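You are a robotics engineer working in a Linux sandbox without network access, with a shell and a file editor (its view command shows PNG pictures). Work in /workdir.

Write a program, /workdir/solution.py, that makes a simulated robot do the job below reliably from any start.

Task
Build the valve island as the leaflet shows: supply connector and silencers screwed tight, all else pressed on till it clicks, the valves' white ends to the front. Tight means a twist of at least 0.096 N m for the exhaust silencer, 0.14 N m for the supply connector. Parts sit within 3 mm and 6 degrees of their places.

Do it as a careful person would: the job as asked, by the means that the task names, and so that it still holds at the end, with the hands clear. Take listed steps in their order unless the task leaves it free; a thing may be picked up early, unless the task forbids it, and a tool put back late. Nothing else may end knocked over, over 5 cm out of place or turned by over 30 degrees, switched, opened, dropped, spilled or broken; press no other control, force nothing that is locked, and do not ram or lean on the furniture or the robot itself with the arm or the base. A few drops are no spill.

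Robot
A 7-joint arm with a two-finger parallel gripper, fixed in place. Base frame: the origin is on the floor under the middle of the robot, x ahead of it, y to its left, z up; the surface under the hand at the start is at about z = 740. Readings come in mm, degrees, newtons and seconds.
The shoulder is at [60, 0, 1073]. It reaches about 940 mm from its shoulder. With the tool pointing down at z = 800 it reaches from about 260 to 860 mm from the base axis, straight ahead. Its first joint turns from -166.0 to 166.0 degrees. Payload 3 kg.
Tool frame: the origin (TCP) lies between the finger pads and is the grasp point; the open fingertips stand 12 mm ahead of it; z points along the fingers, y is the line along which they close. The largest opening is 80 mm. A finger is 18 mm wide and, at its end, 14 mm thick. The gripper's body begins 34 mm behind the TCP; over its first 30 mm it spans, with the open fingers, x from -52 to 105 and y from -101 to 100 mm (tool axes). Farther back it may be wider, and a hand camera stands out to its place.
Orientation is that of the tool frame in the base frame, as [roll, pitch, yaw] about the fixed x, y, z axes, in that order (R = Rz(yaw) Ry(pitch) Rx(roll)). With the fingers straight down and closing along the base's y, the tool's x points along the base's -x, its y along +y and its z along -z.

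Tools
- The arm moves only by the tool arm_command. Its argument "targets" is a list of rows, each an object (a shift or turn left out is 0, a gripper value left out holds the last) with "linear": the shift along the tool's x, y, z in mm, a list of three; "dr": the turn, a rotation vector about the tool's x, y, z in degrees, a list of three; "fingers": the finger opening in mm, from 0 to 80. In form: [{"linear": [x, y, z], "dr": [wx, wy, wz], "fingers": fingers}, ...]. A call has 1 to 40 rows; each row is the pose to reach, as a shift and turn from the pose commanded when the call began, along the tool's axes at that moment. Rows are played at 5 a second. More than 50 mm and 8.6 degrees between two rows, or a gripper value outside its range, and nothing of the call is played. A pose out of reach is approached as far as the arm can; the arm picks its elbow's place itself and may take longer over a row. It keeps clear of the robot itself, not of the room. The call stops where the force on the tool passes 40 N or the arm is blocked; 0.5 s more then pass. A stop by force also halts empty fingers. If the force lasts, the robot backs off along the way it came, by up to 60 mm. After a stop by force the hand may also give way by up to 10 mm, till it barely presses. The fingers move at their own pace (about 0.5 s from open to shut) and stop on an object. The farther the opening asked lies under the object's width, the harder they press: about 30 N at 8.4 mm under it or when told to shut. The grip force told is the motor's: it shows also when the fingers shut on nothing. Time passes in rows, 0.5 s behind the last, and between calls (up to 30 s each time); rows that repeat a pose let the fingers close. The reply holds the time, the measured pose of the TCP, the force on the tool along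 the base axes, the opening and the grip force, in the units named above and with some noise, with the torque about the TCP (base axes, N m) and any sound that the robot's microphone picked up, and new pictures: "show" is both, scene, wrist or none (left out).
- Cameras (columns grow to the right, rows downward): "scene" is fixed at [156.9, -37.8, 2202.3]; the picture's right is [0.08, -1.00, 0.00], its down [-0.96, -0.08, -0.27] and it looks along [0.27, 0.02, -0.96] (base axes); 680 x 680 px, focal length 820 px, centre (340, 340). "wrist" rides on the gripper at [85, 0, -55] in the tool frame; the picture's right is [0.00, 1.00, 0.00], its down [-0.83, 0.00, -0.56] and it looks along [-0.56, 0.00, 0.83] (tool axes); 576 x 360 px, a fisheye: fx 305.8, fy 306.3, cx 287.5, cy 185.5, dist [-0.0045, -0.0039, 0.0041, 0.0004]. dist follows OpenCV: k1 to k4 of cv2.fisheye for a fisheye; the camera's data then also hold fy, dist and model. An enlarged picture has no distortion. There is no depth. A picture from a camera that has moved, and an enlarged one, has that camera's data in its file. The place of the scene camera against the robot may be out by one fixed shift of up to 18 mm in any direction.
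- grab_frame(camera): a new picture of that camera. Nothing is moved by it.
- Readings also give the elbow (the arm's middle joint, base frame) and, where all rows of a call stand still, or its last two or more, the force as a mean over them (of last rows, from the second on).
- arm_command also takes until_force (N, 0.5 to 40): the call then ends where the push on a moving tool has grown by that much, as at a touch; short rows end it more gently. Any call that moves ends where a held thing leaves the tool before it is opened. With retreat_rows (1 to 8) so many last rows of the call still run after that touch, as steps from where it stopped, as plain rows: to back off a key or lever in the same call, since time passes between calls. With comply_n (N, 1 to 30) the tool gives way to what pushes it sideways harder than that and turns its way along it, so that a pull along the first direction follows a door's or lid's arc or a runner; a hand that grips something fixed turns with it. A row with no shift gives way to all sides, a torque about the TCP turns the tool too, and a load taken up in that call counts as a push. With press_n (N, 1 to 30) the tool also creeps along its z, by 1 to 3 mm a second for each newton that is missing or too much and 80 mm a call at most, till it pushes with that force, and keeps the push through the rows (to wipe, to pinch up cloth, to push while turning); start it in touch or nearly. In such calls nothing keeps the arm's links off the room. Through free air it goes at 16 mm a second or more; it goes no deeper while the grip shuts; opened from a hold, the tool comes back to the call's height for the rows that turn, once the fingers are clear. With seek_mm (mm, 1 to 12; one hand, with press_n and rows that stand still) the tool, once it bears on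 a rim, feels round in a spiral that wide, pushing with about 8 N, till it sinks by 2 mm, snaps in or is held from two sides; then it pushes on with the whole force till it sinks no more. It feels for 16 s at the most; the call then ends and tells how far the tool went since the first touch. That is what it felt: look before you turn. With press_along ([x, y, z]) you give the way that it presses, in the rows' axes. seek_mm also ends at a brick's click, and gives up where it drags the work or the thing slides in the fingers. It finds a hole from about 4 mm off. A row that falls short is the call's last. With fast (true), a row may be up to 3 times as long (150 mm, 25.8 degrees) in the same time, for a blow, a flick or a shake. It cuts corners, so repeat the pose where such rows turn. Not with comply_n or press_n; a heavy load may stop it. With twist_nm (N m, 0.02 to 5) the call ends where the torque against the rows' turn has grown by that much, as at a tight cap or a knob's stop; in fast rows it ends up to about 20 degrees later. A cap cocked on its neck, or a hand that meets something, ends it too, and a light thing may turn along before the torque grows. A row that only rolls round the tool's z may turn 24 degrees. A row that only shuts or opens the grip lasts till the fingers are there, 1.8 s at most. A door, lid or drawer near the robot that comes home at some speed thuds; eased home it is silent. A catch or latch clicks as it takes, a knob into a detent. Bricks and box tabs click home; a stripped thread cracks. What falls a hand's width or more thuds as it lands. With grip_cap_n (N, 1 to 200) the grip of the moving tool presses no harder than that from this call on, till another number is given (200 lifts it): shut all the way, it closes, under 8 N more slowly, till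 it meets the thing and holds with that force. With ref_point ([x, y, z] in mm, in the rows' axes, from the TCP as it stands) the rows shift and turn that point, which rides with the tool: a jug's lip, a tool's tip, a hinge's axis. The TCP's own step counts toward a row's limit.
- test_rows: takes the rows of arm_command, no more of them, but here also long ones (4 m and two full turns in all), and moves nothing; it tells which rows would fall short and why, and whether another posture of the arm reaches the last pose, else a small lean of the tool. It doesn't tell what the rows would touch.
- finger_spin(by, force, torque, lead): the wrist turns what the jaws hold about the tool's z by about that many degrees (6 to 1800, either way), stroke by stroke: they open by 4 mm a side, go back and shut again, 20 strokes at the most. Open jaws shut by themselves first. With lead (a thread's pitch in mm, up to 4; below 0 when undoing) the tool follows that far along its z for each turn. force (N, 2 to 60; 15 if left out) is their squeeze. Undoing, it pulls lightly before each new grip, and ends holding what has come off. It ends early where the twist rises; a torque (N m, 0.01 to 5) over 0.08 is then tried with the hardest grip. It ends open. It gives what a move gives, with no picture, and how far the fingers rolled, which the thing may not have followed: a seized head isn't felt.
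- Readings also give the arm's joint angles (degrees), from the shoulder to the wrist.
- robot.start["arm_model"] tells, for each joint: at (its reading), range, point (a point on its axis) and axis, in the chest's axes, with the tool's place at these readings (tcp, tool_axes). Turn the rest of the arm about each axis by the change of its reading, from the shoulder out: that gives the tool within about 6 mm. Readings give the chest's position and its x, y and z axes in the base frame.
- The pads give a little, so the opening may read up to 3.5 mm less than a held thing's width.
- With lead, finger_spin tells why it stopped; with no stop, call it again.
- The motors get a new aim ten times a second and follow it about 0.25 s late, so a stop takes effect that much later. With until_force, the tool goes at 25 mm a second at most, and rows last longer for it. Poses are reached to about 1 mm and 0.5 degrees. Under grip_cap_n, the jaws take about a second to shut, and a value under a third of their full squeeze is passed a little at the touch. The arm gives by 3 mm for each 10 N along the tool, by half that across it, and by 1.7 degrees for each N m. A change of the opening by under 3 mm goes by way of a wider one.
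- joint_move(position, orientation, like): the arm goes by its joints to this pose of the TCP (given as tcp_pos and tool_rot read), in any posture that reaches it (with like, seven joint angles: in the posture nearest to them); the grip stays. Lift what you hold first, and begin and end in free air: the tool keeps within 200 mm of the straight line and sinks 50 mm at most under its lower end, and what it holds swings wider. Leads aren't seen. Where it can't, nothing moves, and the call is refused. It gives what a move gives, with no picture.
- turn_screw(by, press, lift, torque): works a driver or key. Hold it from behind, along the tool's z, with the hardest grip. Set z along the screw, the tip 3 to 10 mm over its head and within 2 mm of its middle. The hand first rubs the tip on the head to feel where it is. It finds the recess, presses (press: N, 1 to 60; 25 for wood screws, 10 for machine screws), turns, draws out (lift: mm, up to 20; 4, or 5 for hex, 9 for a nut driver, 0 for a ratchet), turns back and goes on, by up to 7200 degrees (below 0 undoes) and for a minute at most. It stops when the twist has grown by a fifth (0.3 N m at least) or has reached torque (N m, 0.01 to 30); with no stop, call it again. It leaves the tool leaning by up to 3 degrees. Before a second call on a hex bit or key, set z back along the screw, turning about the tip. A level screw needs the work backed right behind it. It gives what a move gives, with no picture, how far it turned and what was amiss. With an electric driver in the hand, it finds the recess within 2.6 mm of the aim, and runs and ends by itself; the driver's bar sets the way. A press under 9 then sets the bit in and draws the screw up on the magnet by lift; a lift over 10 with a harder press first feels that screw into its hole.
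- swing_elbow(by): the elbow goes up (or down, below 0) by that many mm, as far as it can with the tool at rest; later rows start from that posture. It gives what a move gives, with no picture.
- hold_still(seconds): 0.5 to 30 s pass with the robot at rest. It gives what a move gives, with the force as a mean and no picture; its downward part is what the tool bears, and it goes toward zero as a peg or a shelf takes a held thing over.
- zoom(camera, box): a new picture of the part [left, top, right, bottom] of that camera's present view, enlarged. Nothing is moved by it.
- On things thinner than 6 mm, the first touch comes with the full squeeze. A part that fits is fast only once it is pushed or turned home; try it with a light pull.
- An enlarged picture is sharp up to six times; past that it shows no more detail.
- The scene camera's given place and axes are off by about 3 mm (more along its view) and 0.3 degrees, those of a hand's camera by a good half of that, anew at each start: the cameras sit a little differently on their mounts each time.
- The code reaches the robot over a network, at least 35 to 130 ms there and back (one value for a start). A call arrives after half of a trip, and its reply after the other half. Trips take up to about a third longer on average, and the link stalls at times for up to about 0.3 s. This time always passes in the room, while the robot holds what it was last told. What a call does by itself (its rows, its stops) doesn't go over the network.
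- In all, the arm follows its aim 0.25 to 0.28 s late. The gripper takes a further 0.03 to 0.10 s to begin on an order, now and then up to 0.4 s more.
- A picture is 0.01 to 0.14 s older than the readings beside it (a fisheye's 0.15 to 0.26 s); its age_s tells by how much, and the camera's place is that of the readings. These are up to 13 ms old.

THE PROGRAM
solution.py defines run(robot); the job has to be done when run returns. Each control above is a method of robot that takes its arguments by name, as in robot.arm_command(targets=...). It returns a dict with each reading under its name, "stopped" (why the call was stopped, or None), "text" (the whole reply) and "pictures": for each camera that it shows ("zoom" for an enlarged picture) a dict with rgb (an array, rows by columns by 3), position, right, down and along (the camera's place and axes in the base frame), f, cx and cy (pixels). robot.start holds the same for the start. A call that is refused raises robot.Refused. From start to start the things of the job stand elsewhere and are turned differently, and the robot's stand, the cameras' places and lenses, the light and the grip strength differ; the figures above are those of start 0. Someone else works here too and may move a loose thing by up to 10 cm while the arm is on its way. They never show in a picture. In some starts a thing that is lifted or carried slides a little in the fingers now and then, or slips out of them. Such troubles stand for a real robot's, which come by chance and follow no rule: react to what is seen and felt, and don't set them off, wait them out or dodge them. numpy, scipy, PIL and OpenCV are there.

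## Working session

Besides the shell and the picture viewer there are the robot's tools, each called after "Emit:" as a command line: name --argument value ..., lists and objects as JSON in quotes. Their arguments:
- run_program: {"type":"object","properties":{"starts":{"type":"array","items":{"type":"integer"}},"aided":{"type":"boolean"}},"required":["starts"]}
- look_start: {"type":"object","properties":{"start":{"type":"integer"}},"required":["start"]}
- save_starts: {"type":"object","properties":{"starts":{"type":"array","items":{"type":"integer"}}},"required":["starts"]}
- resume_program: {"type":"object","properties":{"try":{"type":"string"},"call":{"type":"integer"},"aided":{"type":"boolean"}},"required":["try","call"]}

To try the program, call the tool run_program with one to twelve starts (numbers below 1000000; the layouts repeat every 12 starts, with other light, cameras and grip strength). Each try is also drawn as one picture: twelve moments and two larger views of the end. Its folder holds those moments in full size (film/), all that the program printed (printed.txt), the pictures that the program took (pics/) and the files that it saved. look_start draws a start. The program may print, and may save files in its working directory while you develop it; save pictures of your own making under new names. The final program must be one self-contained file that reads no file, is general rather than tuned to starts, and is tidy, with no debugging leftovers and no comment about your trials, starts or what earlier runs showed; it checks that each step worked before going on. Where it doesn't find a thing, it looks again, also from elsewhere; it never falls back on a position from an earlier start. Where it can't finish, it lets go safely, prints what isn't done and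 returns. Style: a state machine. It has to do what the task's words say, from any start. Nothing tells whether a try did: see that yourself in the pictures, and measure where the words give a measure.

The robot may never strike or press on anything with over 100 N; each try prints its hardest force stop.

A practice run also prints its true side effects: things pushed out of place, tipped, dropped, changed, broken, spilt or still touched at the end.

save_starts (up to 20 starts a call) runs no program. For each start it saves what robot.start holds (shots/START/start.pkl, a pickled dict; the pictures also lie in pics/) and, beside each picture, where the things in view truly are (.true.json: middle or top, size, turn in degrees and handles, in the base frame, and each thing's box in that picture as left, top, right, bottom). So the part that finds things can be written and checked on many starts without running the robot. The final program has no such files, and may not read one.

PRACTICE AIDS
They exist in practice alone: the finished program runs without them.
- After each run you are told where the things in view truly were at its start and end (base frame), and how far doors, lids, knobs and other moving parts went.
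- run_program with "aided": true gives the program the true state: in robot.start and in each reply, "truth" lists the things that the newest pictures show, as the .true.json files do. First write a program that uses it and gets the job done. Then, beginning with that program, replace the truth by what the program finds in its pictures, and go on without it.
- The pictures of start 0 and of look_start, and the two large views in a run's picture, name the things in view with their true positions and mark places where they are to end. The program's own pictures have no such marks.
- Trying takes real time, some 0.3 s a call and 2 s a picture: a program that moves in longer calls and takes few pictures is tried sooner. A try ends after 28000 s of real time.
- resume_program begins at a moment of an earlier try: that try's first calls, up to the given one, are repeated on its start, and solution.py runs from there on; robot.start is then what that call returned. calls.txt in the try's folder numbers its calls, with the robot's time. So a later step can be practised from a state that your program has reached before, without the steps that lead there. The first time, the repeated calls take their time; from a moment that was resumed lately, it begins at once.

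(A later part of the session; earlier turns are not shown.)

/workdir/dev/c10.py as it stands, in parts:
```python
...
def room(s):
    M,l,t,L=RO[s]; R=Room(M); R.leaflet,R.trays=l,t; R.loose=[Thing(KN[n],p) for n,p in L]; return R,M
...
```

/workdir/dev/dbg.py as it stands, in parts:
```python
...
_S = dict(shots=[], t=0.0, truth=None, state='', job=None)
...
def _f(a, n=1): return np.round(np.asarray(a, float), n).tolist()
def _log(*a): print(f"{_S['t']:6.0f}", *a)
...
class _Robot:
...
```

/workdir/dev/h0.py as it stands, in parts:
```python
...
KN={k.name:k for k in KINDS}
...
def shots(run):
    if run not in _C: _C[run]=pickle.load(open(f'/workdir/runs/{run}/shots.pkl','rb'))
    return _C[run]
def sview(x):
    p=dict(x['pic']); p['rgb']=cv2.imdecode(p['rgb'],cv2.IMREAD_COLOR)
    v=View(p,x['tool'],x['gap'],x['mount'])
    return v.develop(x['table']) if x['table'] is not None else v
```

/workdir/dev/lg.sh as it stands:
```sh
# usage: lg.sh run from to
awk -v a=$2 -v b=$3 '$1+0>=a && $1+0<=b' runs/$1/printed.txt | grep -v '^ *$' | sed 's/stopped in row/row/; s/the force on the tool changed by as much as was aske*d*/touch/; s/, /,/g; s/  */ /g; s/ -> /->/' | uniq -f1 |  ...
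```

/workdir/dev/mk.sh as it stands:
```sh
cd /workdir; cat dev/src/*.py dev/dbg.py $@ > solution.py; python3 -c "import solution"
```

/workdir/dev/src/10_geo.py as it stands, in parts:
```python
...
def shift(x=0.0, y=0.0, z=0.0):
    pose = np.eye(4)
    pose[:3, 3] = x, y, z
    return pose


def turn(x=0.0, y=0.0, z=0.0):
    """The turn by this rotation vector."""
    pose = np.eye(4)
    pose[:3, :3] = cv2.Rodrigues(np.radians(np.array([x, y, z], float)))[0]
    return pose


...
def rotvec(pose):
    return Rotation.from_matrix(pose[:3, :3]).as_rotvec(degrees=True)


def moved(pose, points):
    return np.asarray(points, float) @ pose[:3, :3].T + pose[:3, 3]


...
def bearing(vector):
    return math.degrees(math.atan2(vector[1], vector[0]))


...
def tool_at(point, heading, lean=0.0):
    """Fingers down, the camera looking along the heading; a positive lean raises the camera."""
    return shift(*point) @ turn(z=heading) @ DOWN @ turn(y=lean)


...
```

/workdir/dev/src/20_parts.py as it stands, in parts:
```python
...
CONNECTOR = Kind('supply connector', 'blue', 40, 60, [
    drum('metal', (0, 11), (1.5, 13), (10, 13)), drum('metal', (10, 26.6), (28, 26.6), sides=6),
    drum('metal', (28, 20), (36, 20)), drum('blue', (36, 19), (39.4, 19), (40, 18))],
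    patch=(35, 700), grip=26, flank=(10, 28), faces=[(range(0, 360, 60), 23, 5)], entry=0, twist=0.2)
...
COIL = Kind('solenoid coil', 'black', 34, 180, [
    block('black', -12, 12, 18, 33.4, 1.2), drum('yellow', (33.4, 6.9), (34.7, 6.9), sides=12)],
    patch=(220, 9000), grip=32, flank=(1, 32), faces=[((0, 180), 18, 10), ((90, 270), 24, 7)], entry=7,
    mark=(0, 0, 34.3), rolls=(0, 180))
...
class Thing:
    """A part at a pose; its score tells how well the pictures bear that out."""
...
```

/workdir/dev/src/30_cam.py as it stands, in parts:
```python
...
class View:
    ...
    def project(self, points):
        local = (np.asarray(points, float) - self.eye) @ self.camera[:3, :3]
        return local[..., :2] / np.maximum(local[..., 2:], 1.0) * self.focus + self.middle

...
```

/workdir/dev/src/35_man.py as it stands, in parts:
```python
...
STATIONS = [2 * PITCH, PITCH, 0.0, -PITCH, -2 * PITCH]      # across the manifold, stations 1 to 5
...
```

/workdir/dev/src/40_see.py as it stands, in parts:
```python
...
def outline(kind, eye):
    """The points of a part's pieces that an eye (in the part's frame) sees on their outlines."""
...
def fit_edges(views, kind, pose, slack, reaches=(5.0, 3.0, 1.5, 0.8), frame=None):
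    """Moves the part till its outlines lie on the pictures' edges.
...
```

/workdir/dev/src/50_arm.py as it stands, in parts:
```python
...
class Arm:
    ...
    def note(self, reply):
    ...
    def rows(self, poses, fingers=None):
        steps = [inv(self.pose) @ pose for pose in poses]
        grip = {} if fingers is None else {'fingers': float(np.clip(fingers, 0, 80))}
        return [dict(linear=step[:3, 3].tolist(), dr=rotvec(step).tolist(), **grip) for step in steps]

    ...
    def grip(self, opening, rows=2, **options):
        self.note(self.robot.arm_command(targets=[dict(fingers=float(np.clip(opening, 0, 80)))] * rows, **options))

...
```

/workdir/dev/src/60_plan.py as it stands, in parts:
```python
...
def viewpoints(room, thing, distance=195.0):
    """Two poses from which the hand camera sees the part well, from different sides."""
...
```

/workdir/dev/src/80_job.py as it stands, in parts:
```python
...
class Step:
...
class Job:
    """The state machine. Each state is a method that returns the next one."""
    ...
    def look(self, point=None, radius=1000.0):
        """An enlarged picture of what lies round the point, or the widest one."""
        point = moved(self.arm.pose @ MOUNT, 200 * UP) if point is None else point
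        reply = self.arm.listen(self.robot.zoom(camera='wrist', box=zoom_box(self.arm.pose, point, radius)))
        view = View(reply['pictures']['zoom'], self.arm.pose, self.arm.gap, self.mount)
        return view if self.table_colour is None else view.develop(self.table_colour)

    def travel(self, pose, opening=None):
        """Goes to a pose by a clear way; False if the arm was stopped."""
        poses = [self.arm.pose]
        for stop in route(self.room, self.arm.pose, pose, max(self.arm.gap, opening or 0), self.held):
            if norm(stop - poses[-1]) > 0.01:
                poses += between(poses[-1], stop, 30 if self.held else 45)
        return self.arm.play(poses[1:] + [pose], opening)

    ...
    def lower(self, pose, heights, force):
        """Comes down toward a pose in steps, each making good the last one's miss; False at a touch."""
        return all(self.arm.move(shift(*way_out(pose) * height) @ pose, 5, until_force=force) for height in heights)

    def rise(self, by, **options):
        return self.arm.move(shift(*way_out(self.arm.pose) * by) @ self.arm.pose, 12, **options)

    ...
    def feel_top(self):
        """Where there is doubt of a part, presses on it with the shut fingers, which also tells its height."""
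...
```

```bash
cd /workdir; cat > dev/e11.py <<'E'

def run(robot):
    import random
    j = Job(_Robot(robot)); _S['job'] = j; R = j.robot; arm = j.arm
    j.steps = j.steps[:3] + [Step(COIL, f'station {n}', (40, STATIONS[n - 1], 0)) for n in (1, 2, 4, 5)]
    COIL.faces = COIL.faces[:1]; Job.TRIES = 6
    random.seed(str(robot.start['tcp_pos']) + str(robot.start['wrist_force']))
    def release():
        if arm.force[2] > 2: j.rise(0.2 * arm.force[2])
        if j.plan.seated and j.plan.release < 21:
            cap = random.choice([1, 2, 3]); arm.heard = ''
            r = arm.note(R.arm_command(targets=[dict(fingers=0)] * 4, grip_cap_n=cap))
            _log('VAR cap', cap, r['finger_gap'], r['grasp_force'], arm.heard)
            top = shift(z=24) @ arm.pose
            for k in range(1, 7):
                r = arm.note(R.arm_command(targets=arm.rows([shift(z=4 * k - 24) @ top] * 2)))
                _log('VAR   up', 4 * k, r['finger_gap'], r['grasp_force'], _f(arm.force), arm.heard, arm.stopped[:50])
            arm.grip(j.plan.release, 3, grip_cap_n=200)
            j.held = None; j.rise(15)
        else:
            arm.grip(j.plan.release, 3)
            j.held = None; j.rise(35)
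    j.release = release
    try:
        j.run()
        M = j.room.manifold
        for s in j.steps[3:]:
            if s.thing:
                j.step = s; arm.heard = ''; j.feel_top(); _log('VAR feel', s.place, s.done, arm.heard)
        for s in j.steps[:3]:
            if not s.done: continue
            seat = M @ shift(*s.foot); H = bearing(M[:3, 0])
            tool = tool_at(moved(seat, [0, 0, s.kind.grip]), H)
            if s.kind is CONNECTOR:
                vs = []
                for pose in viewpoints(j.room, s.thing):
                    j.travel(pose, 80); vs.append(j.look(s.thing.centre, 60))
                pose, _ = max((fit_edges(vs, s.kind, seat @ turn(z=a), [1, 1, 1, 1, 1, 8], (2.5, 1.5, 0.8)) for a in (0, 20, 40)), key=lambda f: f[1])
                tool = tool_at(tool[:3, 3], H + (bearing(pose[:3, 0]) - H + 30) % 60 - 30)
            j.travel(shift(z=40) @ tool, 40); j.lower(tool, (16, 7, 0), 7); arm.grip(0, 4)
            base = arm.pose.copy(); out = []
            def tq():
                rs = [R.arm_command(targets=[dict(linear=[0, 0, 0])]) for _ in range(7)]; arm.note(rs[-1])
                return round(float(np.mean([r['torque'][2] for r in rs])), 3)
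            out.append((0, tq()))
            for a in (0.3, 0.6, 0.9, 1.2, 1.6, 2, 3, 4, 6, 9):
                R.arm_command(targets=[dict(dr=[0, 0, -(a - out[-1][0])])] * 2); t = tq(); out.append((a, t))
            _log('VAR torque', s.kind.name, 'gap', arm.gap, out, 'turned', _f(rotvec(arm.pose @ inv(base))))
            arm.grip(40, 3); j.rise(40)
    finally:
        print('\n' * 3 + ' ' * 1400)
E
sh dev/mk.sh dev/e11.py
```

```text
(no output)
```

Emit:
run_program --starts '[84,85,86,87,88,89]' --aided true

```text
start 84: the program ran to its end; ended at 1653 s after 958 calls; force stops 0; side effects: none; picture: runs/020_start84/film.png
truly, at the start (base frame, mm): double valve middle [569.0, 340.0, 764.0], turned -90.0 degrees; single valve middle [569.0, 382.0, 761.0], turned 90.0 degrees; blanking cover middle [635.0, 501.0, 749.0], turned -101.0 degrees; single valve middle [569.0, 256.0, 761.0], turned -90.0 degrees; double valve middle [569.0, 298.0, 764.0], turned 90.0 degrees; solenoid coil middle [790.0, 355.0, 757.0], turned -60.0 degrees; hose fitting middle [735.0, -387.0, 755.0], turned 63.0 degrees; solenoid coil middle [514.0, 96.0, 757.0], turned 28.0 degrees; hose fitting middle [706.0, -323.0, 755.0], turned -131.0 degrees; solenoid coil middle [477.0, 160.0, 757.0], turned -6.0 degrees; hose fitting middle [736.0, -262.0, 755.0], turned -33.0 degrees; solenoid coil middle [484.0, -84.0, 757.0], turned -1.0 degrees; hose fitting middle [686.0, -31.0, 755.0], turned 142.0 degrees; exhaust silencer middle [555.0, -221.0, 771.0], turned -70.0 degrees; exhaust silencer middle [576.0, -277.0, 771.0], turned -70.0 degrees; supply connector middle [611.0, -485.0, 760.0], turned -3.0 degrees
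truly, at the end (base frame, mm): double valve middle [569.0, 340.0, 764.0], turned -90.0 degrees; single valve middle [569.0, 382.0, 761.0], turned 90.0 degrees; blanking cover middle [635.0, 501.0, 749.0], turned -101.0 degrees; single valve middle [569.0, 256.0, 761.0], turned -90.0 degrees; double valve middle [569.0, 298.0, 764.0], turned 90.0 degrees; solenoid coil middle [626.0, -44.0, 787.0], turned -90.0 degrees; hose fitting middle [735.0, -387.0, 755.0], turned 63.0 degrees; solenoid coil middle [629.0, -78.0, 786.0], turned -90.0 degrees; hose fitting middle [706.0, -323.0, 755.0], turned -131.0 degrees; solenoid coil middle [626.0, 58.0, 787.0], turned -89.0 degrees; hose fitting middle [736.0, -262.0, 755.0], turned -33.0 degrees; solenoid coil middle [625.0, 7.0, 785.0], turned -152.0 degrees; hose fitting middle [686.0, -31.0, 755.0], turned 142.0 degrees; exhaust silencer middle [616.0, -132.0, 784.0], turned 165.0 degrees; exhaust silencer middle [558.0, -132.0, 784.0], turned -48.0 degrees; supply connector middle [594.0, 74.0, 783.0], turned 52.0 degrees
oid coil on station 2, solenoid coil on station 5
  1479    > arm_ {'until_force': 12} | stopped in row 11: the force on the tool changed by as much as was asked; the commanded pose now lies on the r |  | p [624.7, 58.1, 816.4] F [0.2, 0.2, 1.4] T [-0.01, 0.02, -0.02] gap 0.2 
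  1480 feel_top -> next_step (0.0s #258) 
  1480 VAR feel station 1 True 
  1489    > arm_ {'until_force': 12} | stopped in row 10: the force on the tool changed by as much as was asked; the commanded pose now lies on the r |  | p [625.9, -44.1, 816.4] F [0.1, 0.3, -1.3] T [-0.02, 0.02, 0.01] gap 0.2 
  1491 feel_top -> next_step (0.0s #258) 
  1491 VAR feel station 4 True 
  1570 VAR torque exhaust silencer gap 17.4 [(0, -0.006), (0.3, -0.0), (0.6, -0.097), (0.9, -0.07), (1.2, -0.103), (1.6, -0.096), (2, -0.081), (3, -0.053), (4, -0.069), (6, -0.041), (9, -0.024)] turned [-0.1, -0.4, 8.8]
  1650 VAR torque exhaust silencer gap 17.1 [(0, -0.006), (0.3, -0.004), (0.6, -0.014), (0.9, -0.02), (1.2, -0.059), (1.6, -0.016), (2, -0.051), (3, -0.076), (4, -0.111), (6, -0.133), (9, -0.111)] turned [-0.0, 0.2, 8.8]

start 85: the program ran to its end; ended at 1203 s after 657 calls; force stops 0; side effects: none; picture: runs/020_start85/film.png
truly, at the start (base frame, mm): double valve middle [608.0, 427.0, 764.0], turned -89.0 degrees; single valve middle [589.0, 484.0, 763.0], turned 148.0 degrees; blanking cover middle [457.0, 296.0, 749.0], turned 47.0 degrees; single valve middle [621.0, 310.0, 761.0], turned -98.0 degrees; double valve middle [609.0, 385.0, 764.0], turned 91.0 degrees; solenoid coil middle [715.0, 169.0, 757.0], turned 63.0 degrees; hose fitting middle [501.0, -111.0, 755.0], turned 112.0 degrees; solenoid coil middle [347.0, 58.0, 757.0], turned -118.0 degrees; hose fitting middle [498.0, 46.0, 755.0], turned -146.0 degrees; solenoid coil middle [327.0, 291.0, 757.0], turned 36.0 degrees; hose fitting middle [512.0, -176.0, 755.0], turned 109.0 degrees; solenoid coil middle [705.0, 83.0, 757.0], turned -127.0 degrees; hose fitting middle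 [602.0, -397.0, 755.0], turned -48.0 degrees; exhaust silencer middle [598.0, -120.0, 767.0], turned 142.0 degrees; exhaust silencer middle [613.0, -248.0, 771.0], turned -90.0 degrees; supply connector middle [613.0, -308.0, 768.0], turned -90.0 degrees
truly, at the end (base frame, mm): double valve middle [608.0, 427.0, 764.0], turned -89.0 degrees; single valve middle [589.0, 484.0, 763.0], turned 148.0 degrees; blanking cover middle [457.0, 296.0, 749.0], turned 47.0 degrees; single valve middle [621.0, 310.0, 761.0], turned -98.0 degrees; double valve middle [609.0, 385.0, 764.0], turned 91.0 degrees; solenoid coil middle [626.0, 74.0, 787.0], turned 90.0 degrees; hose fitting middle [501.0, -111.0, 755.0], turned 112.0 degrees; solenoid coil middle [626.0, 6.0, 787.0], turned -90.0 degrees; hose fitting middle [498.0, 46.0, 755.0], turned -146.0 degrees; solenoid coil middle [626.0, -28.0, 787.0], turned -90.0 degrees; hose fitting middle [512.0, -176.0, 755.0], turned 109.0 degrees; solenoid coil middle [626.0, 108.0, 787.0], turned 89.0 degrees; hose fitting middle [602.0, -397.0, 755.0], turned -48.0 degrees; exhaust silencer middle [616.0, -82.0, 784.0], turned 61.0 degrees; exhaust silencer middle [558.0, -82.0, 784.0], turned 127.0 degrees; supply connector middle [586.0, 162.0, 780.0], turned 3.0 degrees
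.3, 6.3, 816.4] F [0.2, 0.1, 1.6] T [0.0, 0.01, 0.0] gap 0.0 
   923 feel_top -> next_step (0.0s #79) 
   923 VAR feel station 4 True 
   930    > arm_ {'until_force': 12} | stopped in row 10: the force on the tool changed by as much as was asked; the commanded pose now lies on the r |  | p [626.3, -28.1, 816.4] F [-0.7, -0.3, 0.7] T [0.0, -0.02, 0.01] gap 0.0 
   931 feel_top -> next_step (0.0s #79) 
   931 VAR feel station 5 True 
  1024 VAR torque supply connector gap 26.0 [(0, -0.0), (0.3, -0.163), (0.6, -0.174), (0.9, -0.149), (1.2, -0.121), (1.6, -0.079), (2, -0.177), (3, -0.181), (4, -0.161), (6, -0.156), (9, -0.117)] turned [-0.0, 0.0, 8.8]
  1112 VAR torque exhaust silencer gap 17.3 [(0, -0.051), (0.3, -0.07), (0.6, -0.06), (0.9, -0.079), (1.2, -0.051), (1.6, -0.119), (2, -0.141), (3, -0.12), (4, -0.137), (6, -0.109), (9, -0.059)] turned [0.0, 0.0, 9.1]
  1199 VAR torque exhaust silencer gap 17.6 [(0, -0.026), (0.3, -0.073), (0.6, -0.081), (0.9, -0.093), (1.2, -0.034), (1.6, -0.064), (2, -0.06), (3, -0.139), (4, -0.106), (6, -0.106), (9, -0.103)] turned [-0.3, 0.3, 8.9]

start 86: the program ran to its end; ended at 1132 s after 622 calls; force stops 0; side effects: none; picture: runs/020_start86/film.png
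truly, at the start (base frame, mm): double valve middle [226.0, 767.0, 764.0], turned 168.0 degrees; single valve middle [60.0, 772.0, 756.0], turned -81.0 degrees; blanking cover middle [387.0, 633.0, 749.0], turned -35.0 degrees; single valve middle [301.0, 680.0, 761.0], turned -47.0 degrees; double valve middle [273.0, 711.0, 764.0], turned 133.0 degrees; solenoid coil middle [149.0, 704.0, 757.0], turned 133.0 degrees; hose fitting middle [572.0, 211.0, 755.0], turned 98.0 degrees; solenoid coil middle [218.0, 608.0, 757.0], turned -55.0 degrees; hose fitting middle [785.0, 339.0, 755.0], turned -100.0 degrees; solenoid coil middle [510.0, 578.0, 757.0], turned -28.0 degrees; hose fitting middle [668.0, 435.0, 755.0], turned -164.0 degrees; solenoid coil middle [414.0, 364.0, 757.0], turned 142.0 degrees; hose fitting middle [849.0, 257.0, 755.0], turned 56.0 degrees; exhaust silencer middle [672.0, 336.0, 771.0], turned -45.0 degrees; exhaust silencer middle [715.0, 293.0, 771.0], turned -45.0 degrees; supply connector middle [757.0, 251.0, 768.0], turned -45.0 degrees
truly, at the end (base frame, mm): double valve middle [226.0, 767.0, 764.0], turned 168.0 degrees; single valve middle [60.0, 772.0, 756.0], turned -81.0 degrees; blanking cover middle [387.0, 633.0, 749.0], turned -35.0 degrees; single valve middle [301.0, 680.0, 761.0], turned -47.0 degrees; double valve middle [273.0, 711.0, 764.0], turned 133.0 degrees; solenoid coil middle [421.0, 352.0, 749.0], turned -55.0 degrees; hose fitting middle [572.0, 211.0, 755.0], turned 98.0 degrees; solenoid coil middle [544.0, 482.0, 787.0], turned -44.0 degrees; hose fitting middle [785.0, 339.0, 755.0], turned -100.0 degrees; solenoid coil middle [472.0, 554.0, 787.0], turned -45.0 degrees; hose fitting middle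 [668.0, 435.0, 755.0], turned -164.0 degrees; solenoid coil middle [496.0, 530.0, 787.0], turned 135.0 degrees; hose fitting middle [849.0, 257.0, 755.0], turned 56.0 degrees; exhaust silencer middle [600.0, 413.0, 784.0], turned -37.0 degrees; exhaust silencer middle [559.0, 372.0, 784.0], turned -32.0 degrees; supply connector middle [406.0, 564.0, 780.0], turned -2.0 degrees
, 816.6] F [-1.1, -0.9, 1.1] T [0.02, -0.02, 0.06] gap 0.1 
   865 feel_top -> next_step (0.0s #78) 
   865 VAR feel station 2 True 
   874    > arm_ {'until_force': 12} | stopped in row 11: the force on the tool changed by as much as was asked; the commanded pose now lies on the r |  | p [545.1, 482.4, 816.4] F [-0.5, -0.5, 1.5] T [-0.03, -0.02, 0.0] gap 0.1 
   876 feel_top -> next_step (0.0s #78) 
   876 VAR feel station 4 True 
   962 VAR torque supply connector gap 26.0 [(0, 0.001), (0.3, 0.001), (0.6, -0.187), (0.9, -0.227), (1.2, -0.12), (1.6, -0.209), (2, -0.214), (3, -0.196), (4, -0.197), (6, -0.164), (9, -0.131)] turned [-0.1, -0.0, 8.6]
  1045 VAR torque exhaust silencer gap 17.0 [(0, 0.004), (0.3, -0.007), (0.6, -0.097), (0.9, -0.12), (1.2, -0.106), (1.6, -0.086), (2, -0.071), (3, -0.123), (4, -0.087), (6, -0.114), (9, -0.071)] turned [-0.2, 0.3, 8.9]
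  1128 VAR torque exhaust silencer gap 17.2 [(0, -0.01), (0.3, -0.15), (0.6, -0.117), (0.9, -0.134), (1.2, -0.156), (1.6, -0.139), (2, -0.146), (3, -0.151), (4, -0.141), (6, -0.114), (9, -0.081)] turned [0.3, -0.1, 9.0]

start 87: the program ran to its end; ended at 1200 s after 634 calls; force stops 0; side effects: none; picture: runs/020_start87/film.png
truly, at the start (base frame, mm): double valve middle [249.0, 706.0, 764.0], turned -45.0 degrees; single valve middle [208.0, 746.0, 761.0], turned 135.0 degrees; blanking cover middle [289.0, 483.0, 749.0], turned 145.0 degrees; single valve middle [308.0, 647.0, 761.0], turned -45.0 degrees; double valve middle [279.0, 677.0, 764.0], turned 135.0 degrees; solenoid coil middle [604.0, 608.0, 757.0], turned 34.0 degrees; hose fitting middle [639.0, 182.0, 755.0], turned 75.0 degrees; solenoid coil middle [532.0, 651.0, 757.0], turned -174.0 degrees; hose fitting middle [770.0, 333.0, 755.0], turned -156.0 degrees; solenoid coil middle [355.0, 334.0, 757.0], turned -61.0 degrees; hose fitting middle [434.0, 373.0, 755.0], turned 31.0 degrees; solenoid coil middle [464.0, 627.0, 757.0], turned 24.0 degrees; hose fitting middle [775.0, 58.0, 755.0], turned -59.0 degrees; exhaust silencer middle [708.0, 301.0, 771.0], turned -45.0 degrees; exhaust silencer middle [750.0, 258.0, 771.0], turned -45.0 degrees; supply connector middle [793.0, 216.0, 768.0], turned -45.0 degrees
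truly, at the end (base frame, mm): double valve middle [249.0, 706.0, 764.0], turned -45.0 degrees; single valve middle [208.0, 746.0, 761.0], turned 135.0 degrees; blanking cover middle [289.0, 483.0, 749.0], turned 145.0 degrees; single valve middle [308.0, 647.0, 761.0], turned -45.0 degrees; double valve middle [279.0, 677.0, 764.0], turned 135.0 degrees; solenoid coil middle [612.0, 605.0, 757.0], turned 34.0 degrees; hose fitting middle [639.0, 182.0, 755.0], turned 75.0 degrees; solenoid coil middle [541.0, 481.0, 785.0], turned 68.0 degrees; hose fitting middle [770.0, 333.0, 755.0], turned -156.0 degrees; solenoid coil middle [580.0, 447.0, 787.0], turned -46.0 degrees; hose fitting middle [434.0, 373.0, 755.0], turned 31.0 degrees; solenoid coil middle [508.0, 519.0, 787.0], turned -45.0 degrees; hose fitting middle [775.0, 58.0, 755.0], turned -59.0 degrees; exhaust silencer middle [635.0, 378.0, 784.0], turned -30.0 degrees; exhaust silencer middle [594.0, 337.0, 784.0], turned -169.0 degrees; supply connector middle [441.0, 529.0, 780.0], turned -10.0 degrees
4, 816.3] F [-0.4, -0.2, -0.6] T [-0.01, -0.02, 0.0] gap 0.0 
   926 feel_top -> next_step (0.0s #108) 
   926 VAR feel station 1 True 
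   934    > arm_ {'until_force': 12} | stopped in row 11: the force on the tool changed by as much as was asked; the commanded pose now lies on the r |  | p [579.6, 447.6, 816.5] F [-0.1, 0.2, 0.6] T [0.0, -0.04, -0.05] gap 0.0 
   936 feel_top -> next_step (0.0s #108) 
   936 VAR feel station 4 True 
  1025 VAR torque supply connector gap 25.6 [(0, 0.007), (0.3, -0.003), (0.6, -0.2), (0.9, -0.149), (1.2, -0.209), (1.6, -0.223), (2, -0.209), (3, -0.204), (4, -0.181), (6, -0.144), (9, -0.05)] turned [0.2, -0.2, 8.8]
  1112 VAR torque exhaust silencer gap 17.2 [(0, -0.017), (0.3, -0.131), (0.6, -0.107), (0.9, -0.11), (1.2, -0.119), (1.6, -0.1), (2, -0.127), (3, -0.117), (4, -0.106), (6, -0.101), (9, -0.101)] turned [-0.4, 0.0, 8.8]
  1197 VAR torque exhaust silencer gap 17.1 [(0, -0.01), (0.3, -0.027), (0.6, -0.133), (0.9, -0.111), (1.2, -0.114), (1.6, -0.09), (2, -0.097), (3, -0.073), (4, -0.086), (6, -0.089), (9, -0.089)] turned [-0.1, 0.1, 8.7]

start 88: the program ran to its end; ended at 1235 s after 696 calls; force stops 0; side effects: none; picture: runs/020_start88/film.png
truly, at the start (base frame, mm): double valve middle [569.0, 340.0, 764.0], turned -90.0 degrees; single valve middle [569.0, 382.0, 761.0], turned 90.0 degrees; blanking cover middle [498.0, 209.0, 749.0], turned 27.0 degrees; single valve middle [562.0, 207.0, 763.0], turned -16.0 degrees; double valve middle [562.0, 274.0, 764.0], turned 73.0 degrees; solenoid coil middle [377.0, 33.0, 757.0], turned -55.0 degrees; hose fitting middle [675.0, -233.0, 755.0], turned -179.0 degrees; solenoid coil middle [433.0, 306.0, 757.0], turned 60.0 degrees; hose fitting middle [675.0, -98.0, 755.0], turned -179.0 degrees; solenoid coil middle [756.0, 159.0, 757.0], turned 131.0 degrees; hose fitting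 middle [453.0, 14.0, 755.0], turned -56.0 degrees; solenoid coil middle [695.0, 358.0, 757.0], turned -105.0 degrees; hose fitting middle [386.0, -174.0, 755.0], turned -88.0 degrees; exhaust silencer middle [613.0, -238.0, 771.0], turned -90.0 degrees; exhaust silencer middle [613.0, -298.0, 771.0], turned -90.0 degrees; supply connector middle [735.0, -400.0, 760.0], turned -43.0 degrees
truly, at the end (base frame, mm): double valve middle [569.0, 340.0, 764.0], turned -90.0 degrees; single valve middle [569.0, 382.0, 761.0], turned 90.0 degrees; blanking cover middle [498.0, 209.0, 749.0], turned 27.0 degrees; single valve middle [562.0, 207.0, 763.0], turned -16.0 degrees; double valve middle [562.0, 274.0, 764.0], turned 73.0 degrees; solenoid coil middle [625.0, 8.0, 785.0], turned -62.0 degrees; hose fitting middle [675.0, -233.0, 755.0], turned -179.0 degrees; solenoid coil middle [638.0, -112.0, 779.0], turned 8.0 degrees; solenoid coil middle [626.0, 58.0, 787.0], turned 90.0 degrees; hose fitting middle [453.0, 14.0, 755.0], turned -56.0 degrees; solenoid coil middle [626.0, -44.0, 787.0], turned -90.0 degrees; hose fitting middle [386.0, -174.0, 755.0], turned -88.0 degrees; exhaust silencer middle [616.0, -132.0, 784.0], turned -85.0 degrees; exhaust silencer middle [558.0, -132.0, 784.0], turned 129.0 degrees; supply connector middle [586.0, 112.0, 780.0], turned 174.0 degrees; fittings tray middle [587.0, -298.0, 749.0], turned -90.0 degrees
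s was asked; the commanded pose now lies on the r |  | p [627.3, -43.3, 816.6] F [-0.5, -0.5, 0.3] T [0.01, -0.02, 0.03] gap 0.3 
   987 feel_top -> next_step (0.0s #111) 
   987 VAR feel station 4 True 
  1069 VAR torque supply connector gap 26.0 [(0, 0.01), (0.3, -0.177), (0.6, -0.124), (0.9, -0.219), (1.2, -0.24), (1.6, -0.201), (2, -0.213), (3, -0.21), (4, -0.223), (6, -0.173), (9, -0.114)] turned [-0.0, -0.0, 8.7]
  1080    > arm_ {'until_force': 7} | stopped in row 3: the force on the tool changed by as much as was asked; the commanded pose now lies on the ro |  | p [617.0, -131.6, 800.1] F [-0.6, 0.5, 0.2] T [-0.02, -0.03, 0.02] gap 40.3 
  1151 VAR torque exhaust silencer gap 16.8 [(0, -0.023), (0.3, -0.037), (0.6, -0.146), (0.9, -0.129), (1.2, -0.101), (1.6, -0.116), (2, -0.081), (3, -0.121), (4, -0.131), (6, -0.116), (9, -0.077)] turned [0.1, -0.1, 8.9]
  1231 VAR torque exhaust silencer gap 17.1 [(0, -0.01), (0.3, -0.123), (0.6, -0.104), (0.9, -0.056), (1.2, -0.09), (1.6, -0.113), (2, -0.111), (3, -0.097), (4, -0.084), (6, -0.081), (9, -0.083)] turned [-0.0, 0.3, 9.0]

start 89: the program ran to its end; ended at 1046 s after 568 calls; force stops 0; side effects: none; picture: runs/020_start89/film.png
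truly, at the start (base frame, mm): double valve middle [569.0, 290.0, 764.0], turned -90.0 degrees; single valve middle [571.0, 391.0, 756.0], turned 77.0 degrees; blanking cover middle [750.0, 244.0, 749.0], turned -137.0 degrees; single valve middle [569.0, 206.0, 761.0], turned -90.0 degrees; double valve middle [586.0, 251.0, 764.0], turned -108.0 degrees; solenoid coil middle [465.0, 256.0, 757.0], turned -120.0 degrees; hose fitting middle [526.0, -500.0, 755.0], turned 176.0 degrees; solenoid coil middle [482.0, -12.0, 757.0], turned 3.0 degrees; hose fitting middle [456.0, -85.0, 755.0], turned 166.0 degrees; solenoid coil middle [697.0, 88.0, 757.0], turned -90.0 degrees; hose fitting middle [771.0, -306.0, 755.0], turned -150.0 degrees; solenoid coil middle [599.0, 157.0, 762.0], turned -90.0 degrees; hose fitting middle [704.0, -384.0, 755.0], turned 33.0 degrees; exhaust silencer middle [617.0, -297.0, 771.0], turned -94.0 degrees; exhaust silencer middle [612.0, -357.0, 771.0], turned -94.0 degrees; supply connector middle [608.0, -417.0, 768.0], turned -94.0 degrees
truly, at the end (base frame, mm): double valve middle [569.0, 290.0, 764.0], turned -90.0 degrees; single valve middle [571.0, 391.0, 756.0], turned 77.0 degrees; blanking cover middle [750.0, 244.0, 749.0], turned -137.0 degrees; single valve middle [569.0, 206.0, 761.0], turned -90.0 degrees; double valve middle [586.0, 251.0, 764.0], turned -108.0 degrees; solenoid coil middle [626.0, -128.0, 787.0], turned -89.0 degrees; hose fitting middle [526.0, -500.0, 755.0], turned 176.0 degrees; solenoid coil middle [626.0, -26.0, 787.0], turned -90.0 degrees; hose fitting middle [456.0, -85.0, 755.0], turned 166.0 degrees; solenoid coil middle [626.0, 8.0, 787.0], turned -90.0 degrees; hose fitting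 middle [771.0, -306.0, 755.0], turned -150.0 degrees; solenoid coil middle [626.0, -94.0, 787.0], turned -90.0 degrees; hose fitting middle [704.0, -384.0, 755.0], turned 33.0 degrees; exhaust silencer middle [616.0, -182.0, 784.0], turned 136.0 degrees; exhaust silencer middle [558.0, -182.0, 784.0], turned 133.0 degrees; supply connector middle [586.0, 62.0, 780.0], turned 16.0 degrees
26.3, -93.9, 816.3] F [-1.9, 0.6, 0.9] T [0.02, -0.02, -0.04] gap 0.0 
   776 feel_top -> next_step (0.0s #61) 
   776 VAR feel station 4 True 
   782    > arm_ {'until_force': 12} | stopped in row 11: the force on the tool changed by as much as was asked; the commanded pose now lies on the r |  | p [626.0, -127.6, 816.5] F [-0.3, 0.2, 0.7] T [0.02, 0.01, 0.01] gap 0.0 
   784 feel_top -> next_step (0.0s #61) 
   784 VAR feel station 5 True 
   873 VAR torque supply connector gap 26.2 [(0, -0.003), (0.3, -0.2), (0.6, -0.171), (0.9, -0.219), (1.2, -0.23), (1.6, -0.2), (2, -0.217), (3, -0.214), (4, -0.194), (6, -0.169), (9, -0.117)] turned [0.1, -0.0, 9.0]
   958 VAR torque exhaust silencer gap 17.2 [(0, 0.017), (0.3, 0.03), (0.6, -0.053), (0.9, -0.046), (1.2, -0.03), (1.6, -0.06), (2, -0.047), (3, -0.029), (4, 0.006), (6, 0.007), (9, 0.013)] turned [-0.1, -0.0, 9.3]
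  1042 VAR torque exhaust silencer gap 17.3 [(0, 0.049), (0.3, -0.033), (0.6, 0.046), (0.9, -0.037), (1.2, -0.009), (1.6, -0.049), (2, -0.016), (3, -0.069), (4, -0.067), (6, -0.08), (9, -0.093)] turned [0.4, 0.3, 8.9]
```

```bash
cd /workdir; grep -h "VAR cap\|VAR   up" runs/020_start8[459]/printed.txt | cut -c1-120 | sed 's/  */ /g' | head -42; sh dev/lg.sh 020_start84 48 420 210 | head -70
```

```text
 1076 VAR cap 3 18.1 4.1 
 1077 VAR up 4 18.1 4.3 [0.6, 1.6, -0.9] pop 
 1078 VAR up 8 18.1 4.2 [0.0, 0.3, 0.1] pop 
 1079 VAR up 12 18.1 4.1 [0.0, 0.1, 0.4] pop 
 1080 VAR up 16 18.1 4.2 [0.0, 0.2, -0.8] pop 
 1081 VAR up 20 18.1 3.7 [0.0, 0.0, 0.0] pop 
 1082 VAR up 24 18.1 3.9 [0.7, -0.2, -0.7] pop 
 1390 VAR cap 2 18.0 5.3 
 1392 VAR up 4 18.0 4.7 [-0.9, -1.0, -0.4] pop 
 1392 VAR up 8 18.0 3.4 [-0.4, -0.5, -0.9] pop 
 1393 VAR up 12 18.0 3.5 [0.7, -0.2, -0.1] pop 
 1394 VAR up 16 18.0 4.0 [0.5, 0.3, -0.7] pop 
 1395 VAR up 20 18.0 3.8 [-0.3, 0.4, -0.8] pop 
 1396 VAR up 24 18.0 3.8 [-0.7, 0.0, -0.1] pop 
 600 VAR cap 2 17.9 3.3 
 601 VAR up 4 18.0 3.0 [3.1, -2.8, -3.3] 
 602 VAR up 8 18.0 2.8 [-0.8, -0.1, -0.4] pop 
 603 VAR up 12 18.0 2.7 [-0.4, 0.0, -0.3] pop 
 604 VAR up 16 18.0 2.9 [-0.2, -0.1, 0.0] pop 
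 606 VAR up 20 18.0 2.9 [0.0, 0.7, 0.0] pop 
 606 VAR up 24 18.0 3.0 [-1.3, -0.3, -0.4] pop 
 746 VAR cap 3 18.0 4.1 
 747 VAR up 4 18.0 4.4 [-0.2, 0.2, -0.8] pop 
 748 VAR up 8 18.0 4.1 [0.5, 0.6, -0.7] pop 
 749 VAR up 12 18.0 4.3 [-0.4, -0.1, -0.5] pop 
 750 VAR up 16 18.0 4.3 [0.3, 0.7, -0.7] pop 
 752 VAR up 20 18.0 4.2 [0.0, -0.2, 0.2] pop 
 752 VAR up 24 18.0 4.3 [0.7, 0.1, -0.7] pop 
 855 VAR cap 3 17.8 4.0 
 856 VAR up 4 17.8 4.3 [1.4, -0.1, -4.5] 
 857 VAR up 8 17.8 4.1 [0.8, 1.6, -0.1] pop 
 858 VAR up 12 17.8 4.0 [-0.5, 0.4, 0.1] pop 
 859 VAR up 16 17.8 3.9 [-0.1, -0.2, 0.1] pop 
 860 VAR up 20 17.8 4.4 [-0.3, 0.0, 0.3] pop 
 861 VAR up 24 17.8 4.2 [0.2, -0.2, -0.3] pop 
 614 VAR cap 3 17.7 5.3 
 615 VAR up 4 17.7 5.0 [-1.0, -0.2, -0.5] pop 
 616 VAR up 8 17.7 4.6 [-0.3, -0.3, 0.6] pop 
 617 VAR up 12 17.7 4.9 [-0.6, 0.0, 0.0] pop 
 618 VAR up 16 17.7 4.9 [0.2, 0.2, -0.7] pop 
 619 VAR up 20 17.7 4.7 [0.1, -0.7, -0.2] pop 
 620 VAR up 24 17.7 5.3 [-0.6, -0.4, -0.1] pop 
 48 calibrate->take_stock (2.5s #14) M [586.07,-10.03,770.4] 0.12 mount [-1.29,-0.28,-0.57]
 48 take_stock->next_step (5.1s #14) doub0.87 doub0.99 sing0.83 sing0.81 blan0.92 exha0.87 exha0.76 sole0.90 sole0.80 sole0.83 sole0.94 supp0.71 hose0.65 hose0.74 hose0.77 hose0.74 n=16
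 48 next_step->examine (0.0s #14) === supply connector the supply port try 1 J[-11.0,25.0,19.0,131.0,-17.0,26.0,21.0]
 60 examine->choose_grip (0.8s #16) [24.6,-475.3,-10.0] tilt 0 s0.64 err[0.6,-0.3,0.4] dyaw 0.0 tilt 0.0/0 loose 16
 60 choose_grip->pick (0.2s #16) cost 1.3 seated True w 23 open 39.0 rel 35 at [0.0,0.0,29.0] lean 0 roll 10/18 reach 654/456
 68 feel_hold->(0.1s #18) held c[0.97,-0.02,8.92] r[-0.0,0.1,-0.0] s1.00 true-in-tool [0.6,-0.1,9.0] tilt 0 gap 25.9
 70 pick->carry (0.2s #18) 
 75 carry->recover (0.0s #18) 
 75 recover->let_go (0.0s #18) 
 78 let_go->search (0.0s #18) 
 92 search->next_step (2.1s #22) 
 92 next_step->examine (0.0s #22) === supply connector the supply port try 2 J[-10.0,16.0,32.0,127.0,-50.0,51.0,-56.0]
 101 examine->choose_grip (0.5s #24) [50.7,74.1,12.4] tilt 82 s0.50 err[34.6,-6.8,-2.2] dyaw 0.0 tilt 82.4/61 loose 16
 101 choose_grip->pick (4.4s #24) cost 23.5 seated False w 23 open 30.0 rel 39.0 at [-0.2,10.4,23.9] lean 60 roll -15/52 reach 437/559
 108 pick->examine (0.1s #25) 
 113 examine->choose_grip (0.8s #27) [50.2,74.0,12.0] tilt 81 s0.49 err[34.2,-7.0,-2.6] dyaw 0.0 tilt 80.5/61 loose 16
 113 choose_grip->pick (4.2s #27) cost 23.0 seated False w 23 open 30.0 rel 39.0 at [-0.2,9.9,24.2] lean 60 roll -16/52 reach 440/558
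 121 pick->examine (0.1s #28) 
 126 examine->choose_grip (0.7s #30) [50.6,73.9,11.8] tilt 81 s0.49 err[34.5,-7.0,-2.8] dyaw 0.0 tilt 81.2/61 loose 16
 126 choose_grip->pick (4.5s #30) cost 23.3 seated False w 23 open 30.0 rel 39.0 at [-0.3,10.0,24.1] lean 60 roll -17/53 reach 440/557
 134 pick->examine (0.1s #31) 
 138 examine->choose_grip (0.5s #33) [49.5,73.6,12.6] tilt 80 s0.49 err[33.4,-7.3,-2.0] dyaw 0.0 tilt 80.2/61 loose 16
 138 choose_grip->pick (4.1s #33) cost 19.1 seated False w 23 open 30.0 rel 39.0 at [-0.3,9.9,23.7] lean 60 roll -16/52 reach 440/557
 146 pick->examine (0.1s #34) 
 150 examine->choose_grip (0.6s #36) [50.2,73.7,13.1] tilt 81 s0.49 err[34.1,-7.2,-1.5] dyaw 0.0 tilt 80.9/61 loose 16
 150 choose_grip->pick (4.0s #36) cost 22.2 seated False w 23 open 30.0 rel 39.0 at [-0.5,9.8,24.1] lean 60 roll -16/54 reach 439/554
 158 pick->examine (0.1s #37) 
 162 examine->choose_grip (0.5s #39) [49.9,73.7,12.6] tilt 80 s0.50 err[33.8,-7.3,-2.0] dyaw 0.0 tilt 80.0/61 loose 16
 162 choose_grip->pick (3.9s #39) cost 18.9 seated False w 23 open 30.0 rel 39.0 at [-0.3,9.8,23.7] lean 60 roll -16/52 reach 442/557
 170 pick->examine (0.1s #40) 
 174 examine->choose_grip (0.5s #42) [50.4,73.9,12.5] tilt 81 s0.50 err[34.3,-7.0,-2.1] dyaw 0.0 tilt 81.1/61 loose 16
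 174 choose_grip->pick (4.0s #42) cost 22.8 seated False w 23 open 30.0 rel 39.0 at [-0.5,9.9,24.1] lean 60 roll -16/53 reach 439/555
 182 pick->examine (0.1s #43) 
 186 examine->choose_grip (0.6s #45) [50.0,73.7,12.5] tilt 80 s0.49 err[33.9,-7.3,-2.1] dyaw 0.0 tilt 80.2/61 loose 16
 186 choose_grip->pick (4.1s #45) cost 19.2 seated False w 23 open 30.0 rel 39.0 at [-0.3,9.8,23.7] lean 60 roll -16/53 reach 441/557
 194 pick->examine (0.1s #46) 
 198 examine->choose_grip (0.6s #48) [50.2,73.5,12.5] tilt 81 s0.50 err[34.1,-7.5,-2.1] dyaw 0.0 tilt 81.0/61 loose 16
 198 choose_grip->pick (4.2s #48) cost 22.7 seated False w 23 open 30.0 rel 39.0 at [-0.5,9.8,24.1] lean 60 roll -17/54 reach 439/554
 206 pick->examine (0.1s #49) 
 211 examine->choose_grip (0.6s #51) [50.0,73.6,13.1] tilt 80 s0.50 err[33.9,-7.4,-1.5] dyaw 0.0 tilt 80.4/61 loose 16
 211 choose_grip->pick (4.0s #51) cost 21.5 seated False w 23 open 30.0 rel 39.0 at [-0.5,9.6,24.2] lean 60 roll -16/54 reach 440/553
 218 pick->examine (0.1s #52) 
 222 examine->choose_grip (0.5s #54) [50.4,73.3,11.8] tilt 81 s0.50 err[34.3,-7.6,-2.8] dyaw 0.0 tilt 80.5/61 loose 16
 222 choose_grip->pick (4.0s #54) cost 23.3 seated False w 23 open 30.0 rel 39.0 at [-0.5,9.7,24.2] lean 60 roll -17/54 reach 441/554
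 230 pick->examine (0.1s #55) 
 234 examine->choose_grip (0.5s #57) [50.2,74.0,12.2] tilt 80 s0.49 err[34.1,-6.9,-2.4] dyaw 0.0 tilt 80.4/61 loose 16
 234 choose_grip->pick (4.1s #57) cost 19.5 seated False w 23 open 30.0 rel 39.0 at [-0.3,9.9,23.7] lean 60 roll -15/52 reach 441/558
 242 pick->examine (0.1s #58) 
 247 examine->choose_grip (0.6s #60) [50.7,70.1,14.0] tilt 90 s0.51 err[34.6,-10.8,-0.6] dyaw 0.0 tilt 90.0/61 loose 16
 247 choose_grip->pick (3.7s #60) cost 19.7 seated False w 23 open 30.0 rel 39.0 at [-0.0,8.6,26.0] lean 60 roll -24/51 reach 425/559
 254 pick->examine (0.1s #61) 
 259 examine->choose_grip (0.5s #63) [48.9,66.1,14.9] tilt 90 s0.54 err[32.8,-14.8,0.3] dyaw 0.0 tilt 90.0/61 loose 16
 259 choose_grip->pick (0.3s #63) cost 18.8 seated False w 23 open 30.0 rel 39.0 at [-0.0,7.6,26.0] lean 60 roll -30/51 reach 426/559
 263 pick->examine (0.1s #64) 
 268 examine->choose_grip (0.6s #66) [47.9,63.5,13.2] tilt 90 s0.54 err[31.9,-17.5,-1.4] dyaw 0.0 tilt 90.0/61 loose 16
 268 choose_grip->pick (5.2s #66) cost 10.4 seated False w 23 open 34.0 rel 39.0 at [-0.0,9.7,22.0] lean 90 roll -33/89 reach 492/297
 276 pick->examine (0.1s #67) 
 280 examine->choose_grip (0.5s #69) [49.8,73.7,13.2] tilt 83 s0.52 err[33.7,-7.2,-1.4] dyaw 0.0 tilt 82.6/61 loose 16
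 280 choose_grip->pick (3.8s #69) cost 22.6 seated False w 23 open 30.0 rel 39.0 at [-0.6,10.2,23.9] lean 60 roll -16/54 reach 436/553
 287 pick->examine (0.1s #70) 
 292 examine->choose_grip (0.5s #72) [50.3,73.8,12.2] tilt 81 s0.50 err[34.2,-7.1,-2.4] dyaw 0.0 tilt 81.0/61 loose 16
 292 choose_grip->pick (3.9s #72) cost 22.9 seated False w 23 open 30.0 rel 39.0 at [-0.4,9.9,24.1] lean 60 roll -16/53 reach 439/556
 299 pick->examine (0.1s #73) 
 304 examine->choose_grip (0.6s #75) [50.1,73.9,12.8] tilt 82 s0.49 err[34.0,-7.1,-1.8] dyaw 0.0 tilt 81.6/61 loose 16
 304 choose_grip->pick (4.0s #75) cost 22.5 seated False w 23 open 30.0 rel 39.0 at [-0.4,10.1,24.0] lean 60 roll -16/53 reach 438/556
 311 pick->examine (0.1s #76) 
 316 examine->search (0.5s #78) [50.1,73.9,12.8] tilt 82 s0.49 err[34.0,-7.1,-1.8] dyaw 0.0 tilt 81.6/61 loose 15
 323 search->next_step (1.1s #80) 
 323 next_step->examine (0.0s #80) === supply connector the supply port try 3 J[2.0,15.0,5.0,116.0,-12.0,60.0,-33.0]
 331 examine->choose_grip (0.6s #82) [49.2,65.8,13.8] tilt 90 s0.48 err[33.1,-15.1,-0.8] dyaw 0.0 tilt 90.0/61 loose 16
```

```bash
cd /workdir; cat dev/h0.py dev/n1.py; sh dev/lg.sh 020_start84 331 900 170 | grep -v "choose_grip\|pick->examine" | cut -c1-150 | awk 'NR%3==0' | head -40
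```

```text
exec(open('/workdir/dev/base.py').read())
KN={k.name:k for k in KINDS}
_C={}
def shots(run):
    if run not in _C: _C[run]=pickle.load(open(f'/workdir/runs/{run}/shots.pkl','rb'))
    return _C[run]
def sview(x):
    p=dict(x['pic']); p['rgb']=cv2.imdecode(p['rgb'],cv2.IMREAD_COLOR)
    v=View(p,x['tool'],x['gap'],x['mount'])
    return v.develop(x['table']) if x['table'] is not None else v
exec(open('/workdir/dev/c10.py').read().split("if __name__")[0])
exec(open('/workdir/dev/h0.py').read().split('\n',1)[1])
def case(s,i,run='017'):
    R,M=room(12+s%12); x=shots(f'{run}_start{s}')[i]; R.loose=[]
    for st in leaflet_steps():
        if st.kind.name==x['kind'] and st.kind is not FITTING: break
        R.fitted.append(Thing(st.kind,M@shift(*st.foot)))
    return R,M,Thing(KN[x['kind']],x['thing'])
def why(R,M,th):
    print(th.kind.name,moved(inv(M),th.centre).round(),'axis',(inv(M)@th.pose)[:3,2].round(2),'x',(inv(M)@th.pose)[:3,0].round(2))
    names=['top','body','feet','sock','w','w','w','leaf']+['tray%d'%k for k in range(len(R.trays))]
    ob=R.obstacles(th.centre,th)
    for nm,G in (('norm',list(grips(th,True))),('end',list(end_grips(th)))):
        rows=[]
        for g in G:
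            t=th.pose@g.hold; H=hand(t,g.width+g.skew+7); c=clearance(H,ob)
            rows.append((round(c,1),round(reach(t)),round(roll(t)),round(wrist_bend(t)),round(angle(t[:3,2],-UP)),H))
        rows.sort(key=lambda r:-r[0])
        print(' ',nm,len(G))
        for r in rows[:3]:
            k=int(np.argmin([clearance(r[5],[o]) for o in ob])); h=int(np.argmin([clearance([b],[ob[k]]) for b in r[5]]))
            print('    ',r[:5],names[k] if k<len(names) else 'part','hand',h)
    for b in R.trays:
        if norm(b.pose[:3,3]-th.centre)<200: print('  tray',moved(inv(M),b.corners)[::2].round()[:,:2].tolist(),b.half[2]*2)
if __name__=='__main__':
    for s,i in eval(sys.argv[1]): why(*case(s,i))
 347 next_step->examine (0.0s #83) === supply connector the supply port try 4 J[7.0,26.0,-1.0,122.0,1.0,32.0,30.0]
 699 survey->take_stock (0.9s #165) 
 713 next_step->examine (0.0s #165) === exhaust silencer the rear exhaust port try 1 J[-8.0,-18.0,7.0,147.0,3.0,51.0,-2.0]
 730 carry->screw (0.0s #169) 
 738 > arm_ {'until_force': 5} | row 7: touch; the commanded pose now lies on the ro | | p [615.7,-132.5,801.9] F [1.1,-0.7,0.3] T [0.02,0.03,0.03] ga
 792 > fing {'by': 360,'force': 15,'torque': 0.14,'lead': 1.5} | | | p [616.3,-132.1,800.2] F [0.3,0.7,-0.2] T [0.0,-0.01,0.01] gap 28.3 360.0
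 864 > fing {'by': 360,'force': 15,'torque': 0.14,'lead': 1.5} | the twist at the wrist rose to the torque asked for | | p [616.2,-131.5,798.1] F [0.2
 868 next_step->examine (0.0s #171) === exhaust silencer the front exhaust port try 1 J[11.0,28.0,-24.0,122.0,20.0,33.0,76.0]
 884 carry->screw (0.0s #175) 
 892 > arm_ {'until_force': 5} | row 8: touch; the commanded pose now lies on the ro | | p [558.3,-132.0,798.0] F [-0.2,-0.9,0.1] T [0.03,0.02,0.01] g
```

```bash
cd /workdir; cat > dev/v1.py <<'E'
exec(open('/workdir/dev/h0.py').read())
def draw(v,th,col=(255,0,255),img=None):
    img=v.rgb.copy() if img is None else img
    for piece,e in outline(th.kind,moved(inv(th.pose),v.eye)):
        for p in v.project(moved(th.pose,e[:,0])): cv2.circle(img,(int(p[0]),int(p[1])),1,col,-1)
    return img
def save(ims,name='v/t.png',h=420,cols=3):
    ims=[cv2.resize(i,(h,h)) for i in ims]
    while len(ims)%cols: ims.append(ims[0]*0)
    cv2.imwrite('/workdir/'+name,np.vstack([np.hstack(ims[i:i+cols]) for i in range(0,len(ims),cols)])[...,::-1])
if __name__=='__main__':
    run=sys.argv[1]; ims=[]
    for i in map(int,sys.argv[2:]):
        x=shots(run)[i]; v=sview(x)
        ims.append(draw(v,Thing(KN[x['kind']],x['thing'])))
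    save(ims)
E
python3 dev/v1.py 020_start84 19 22 23 24 25 26
```

```text
Traceback (most recent call last):
  File "/workdir/dev/v1.py", line 14, in <module>
    x=shots(run)[i]; v=sview(x)
      ~~~~~^^^^^
  File "<string>", line 5, in shots
FileNotFoundError: [Errno 2] No such file or directory: '/workdir/runs/020_start84/shots.pkl'
```

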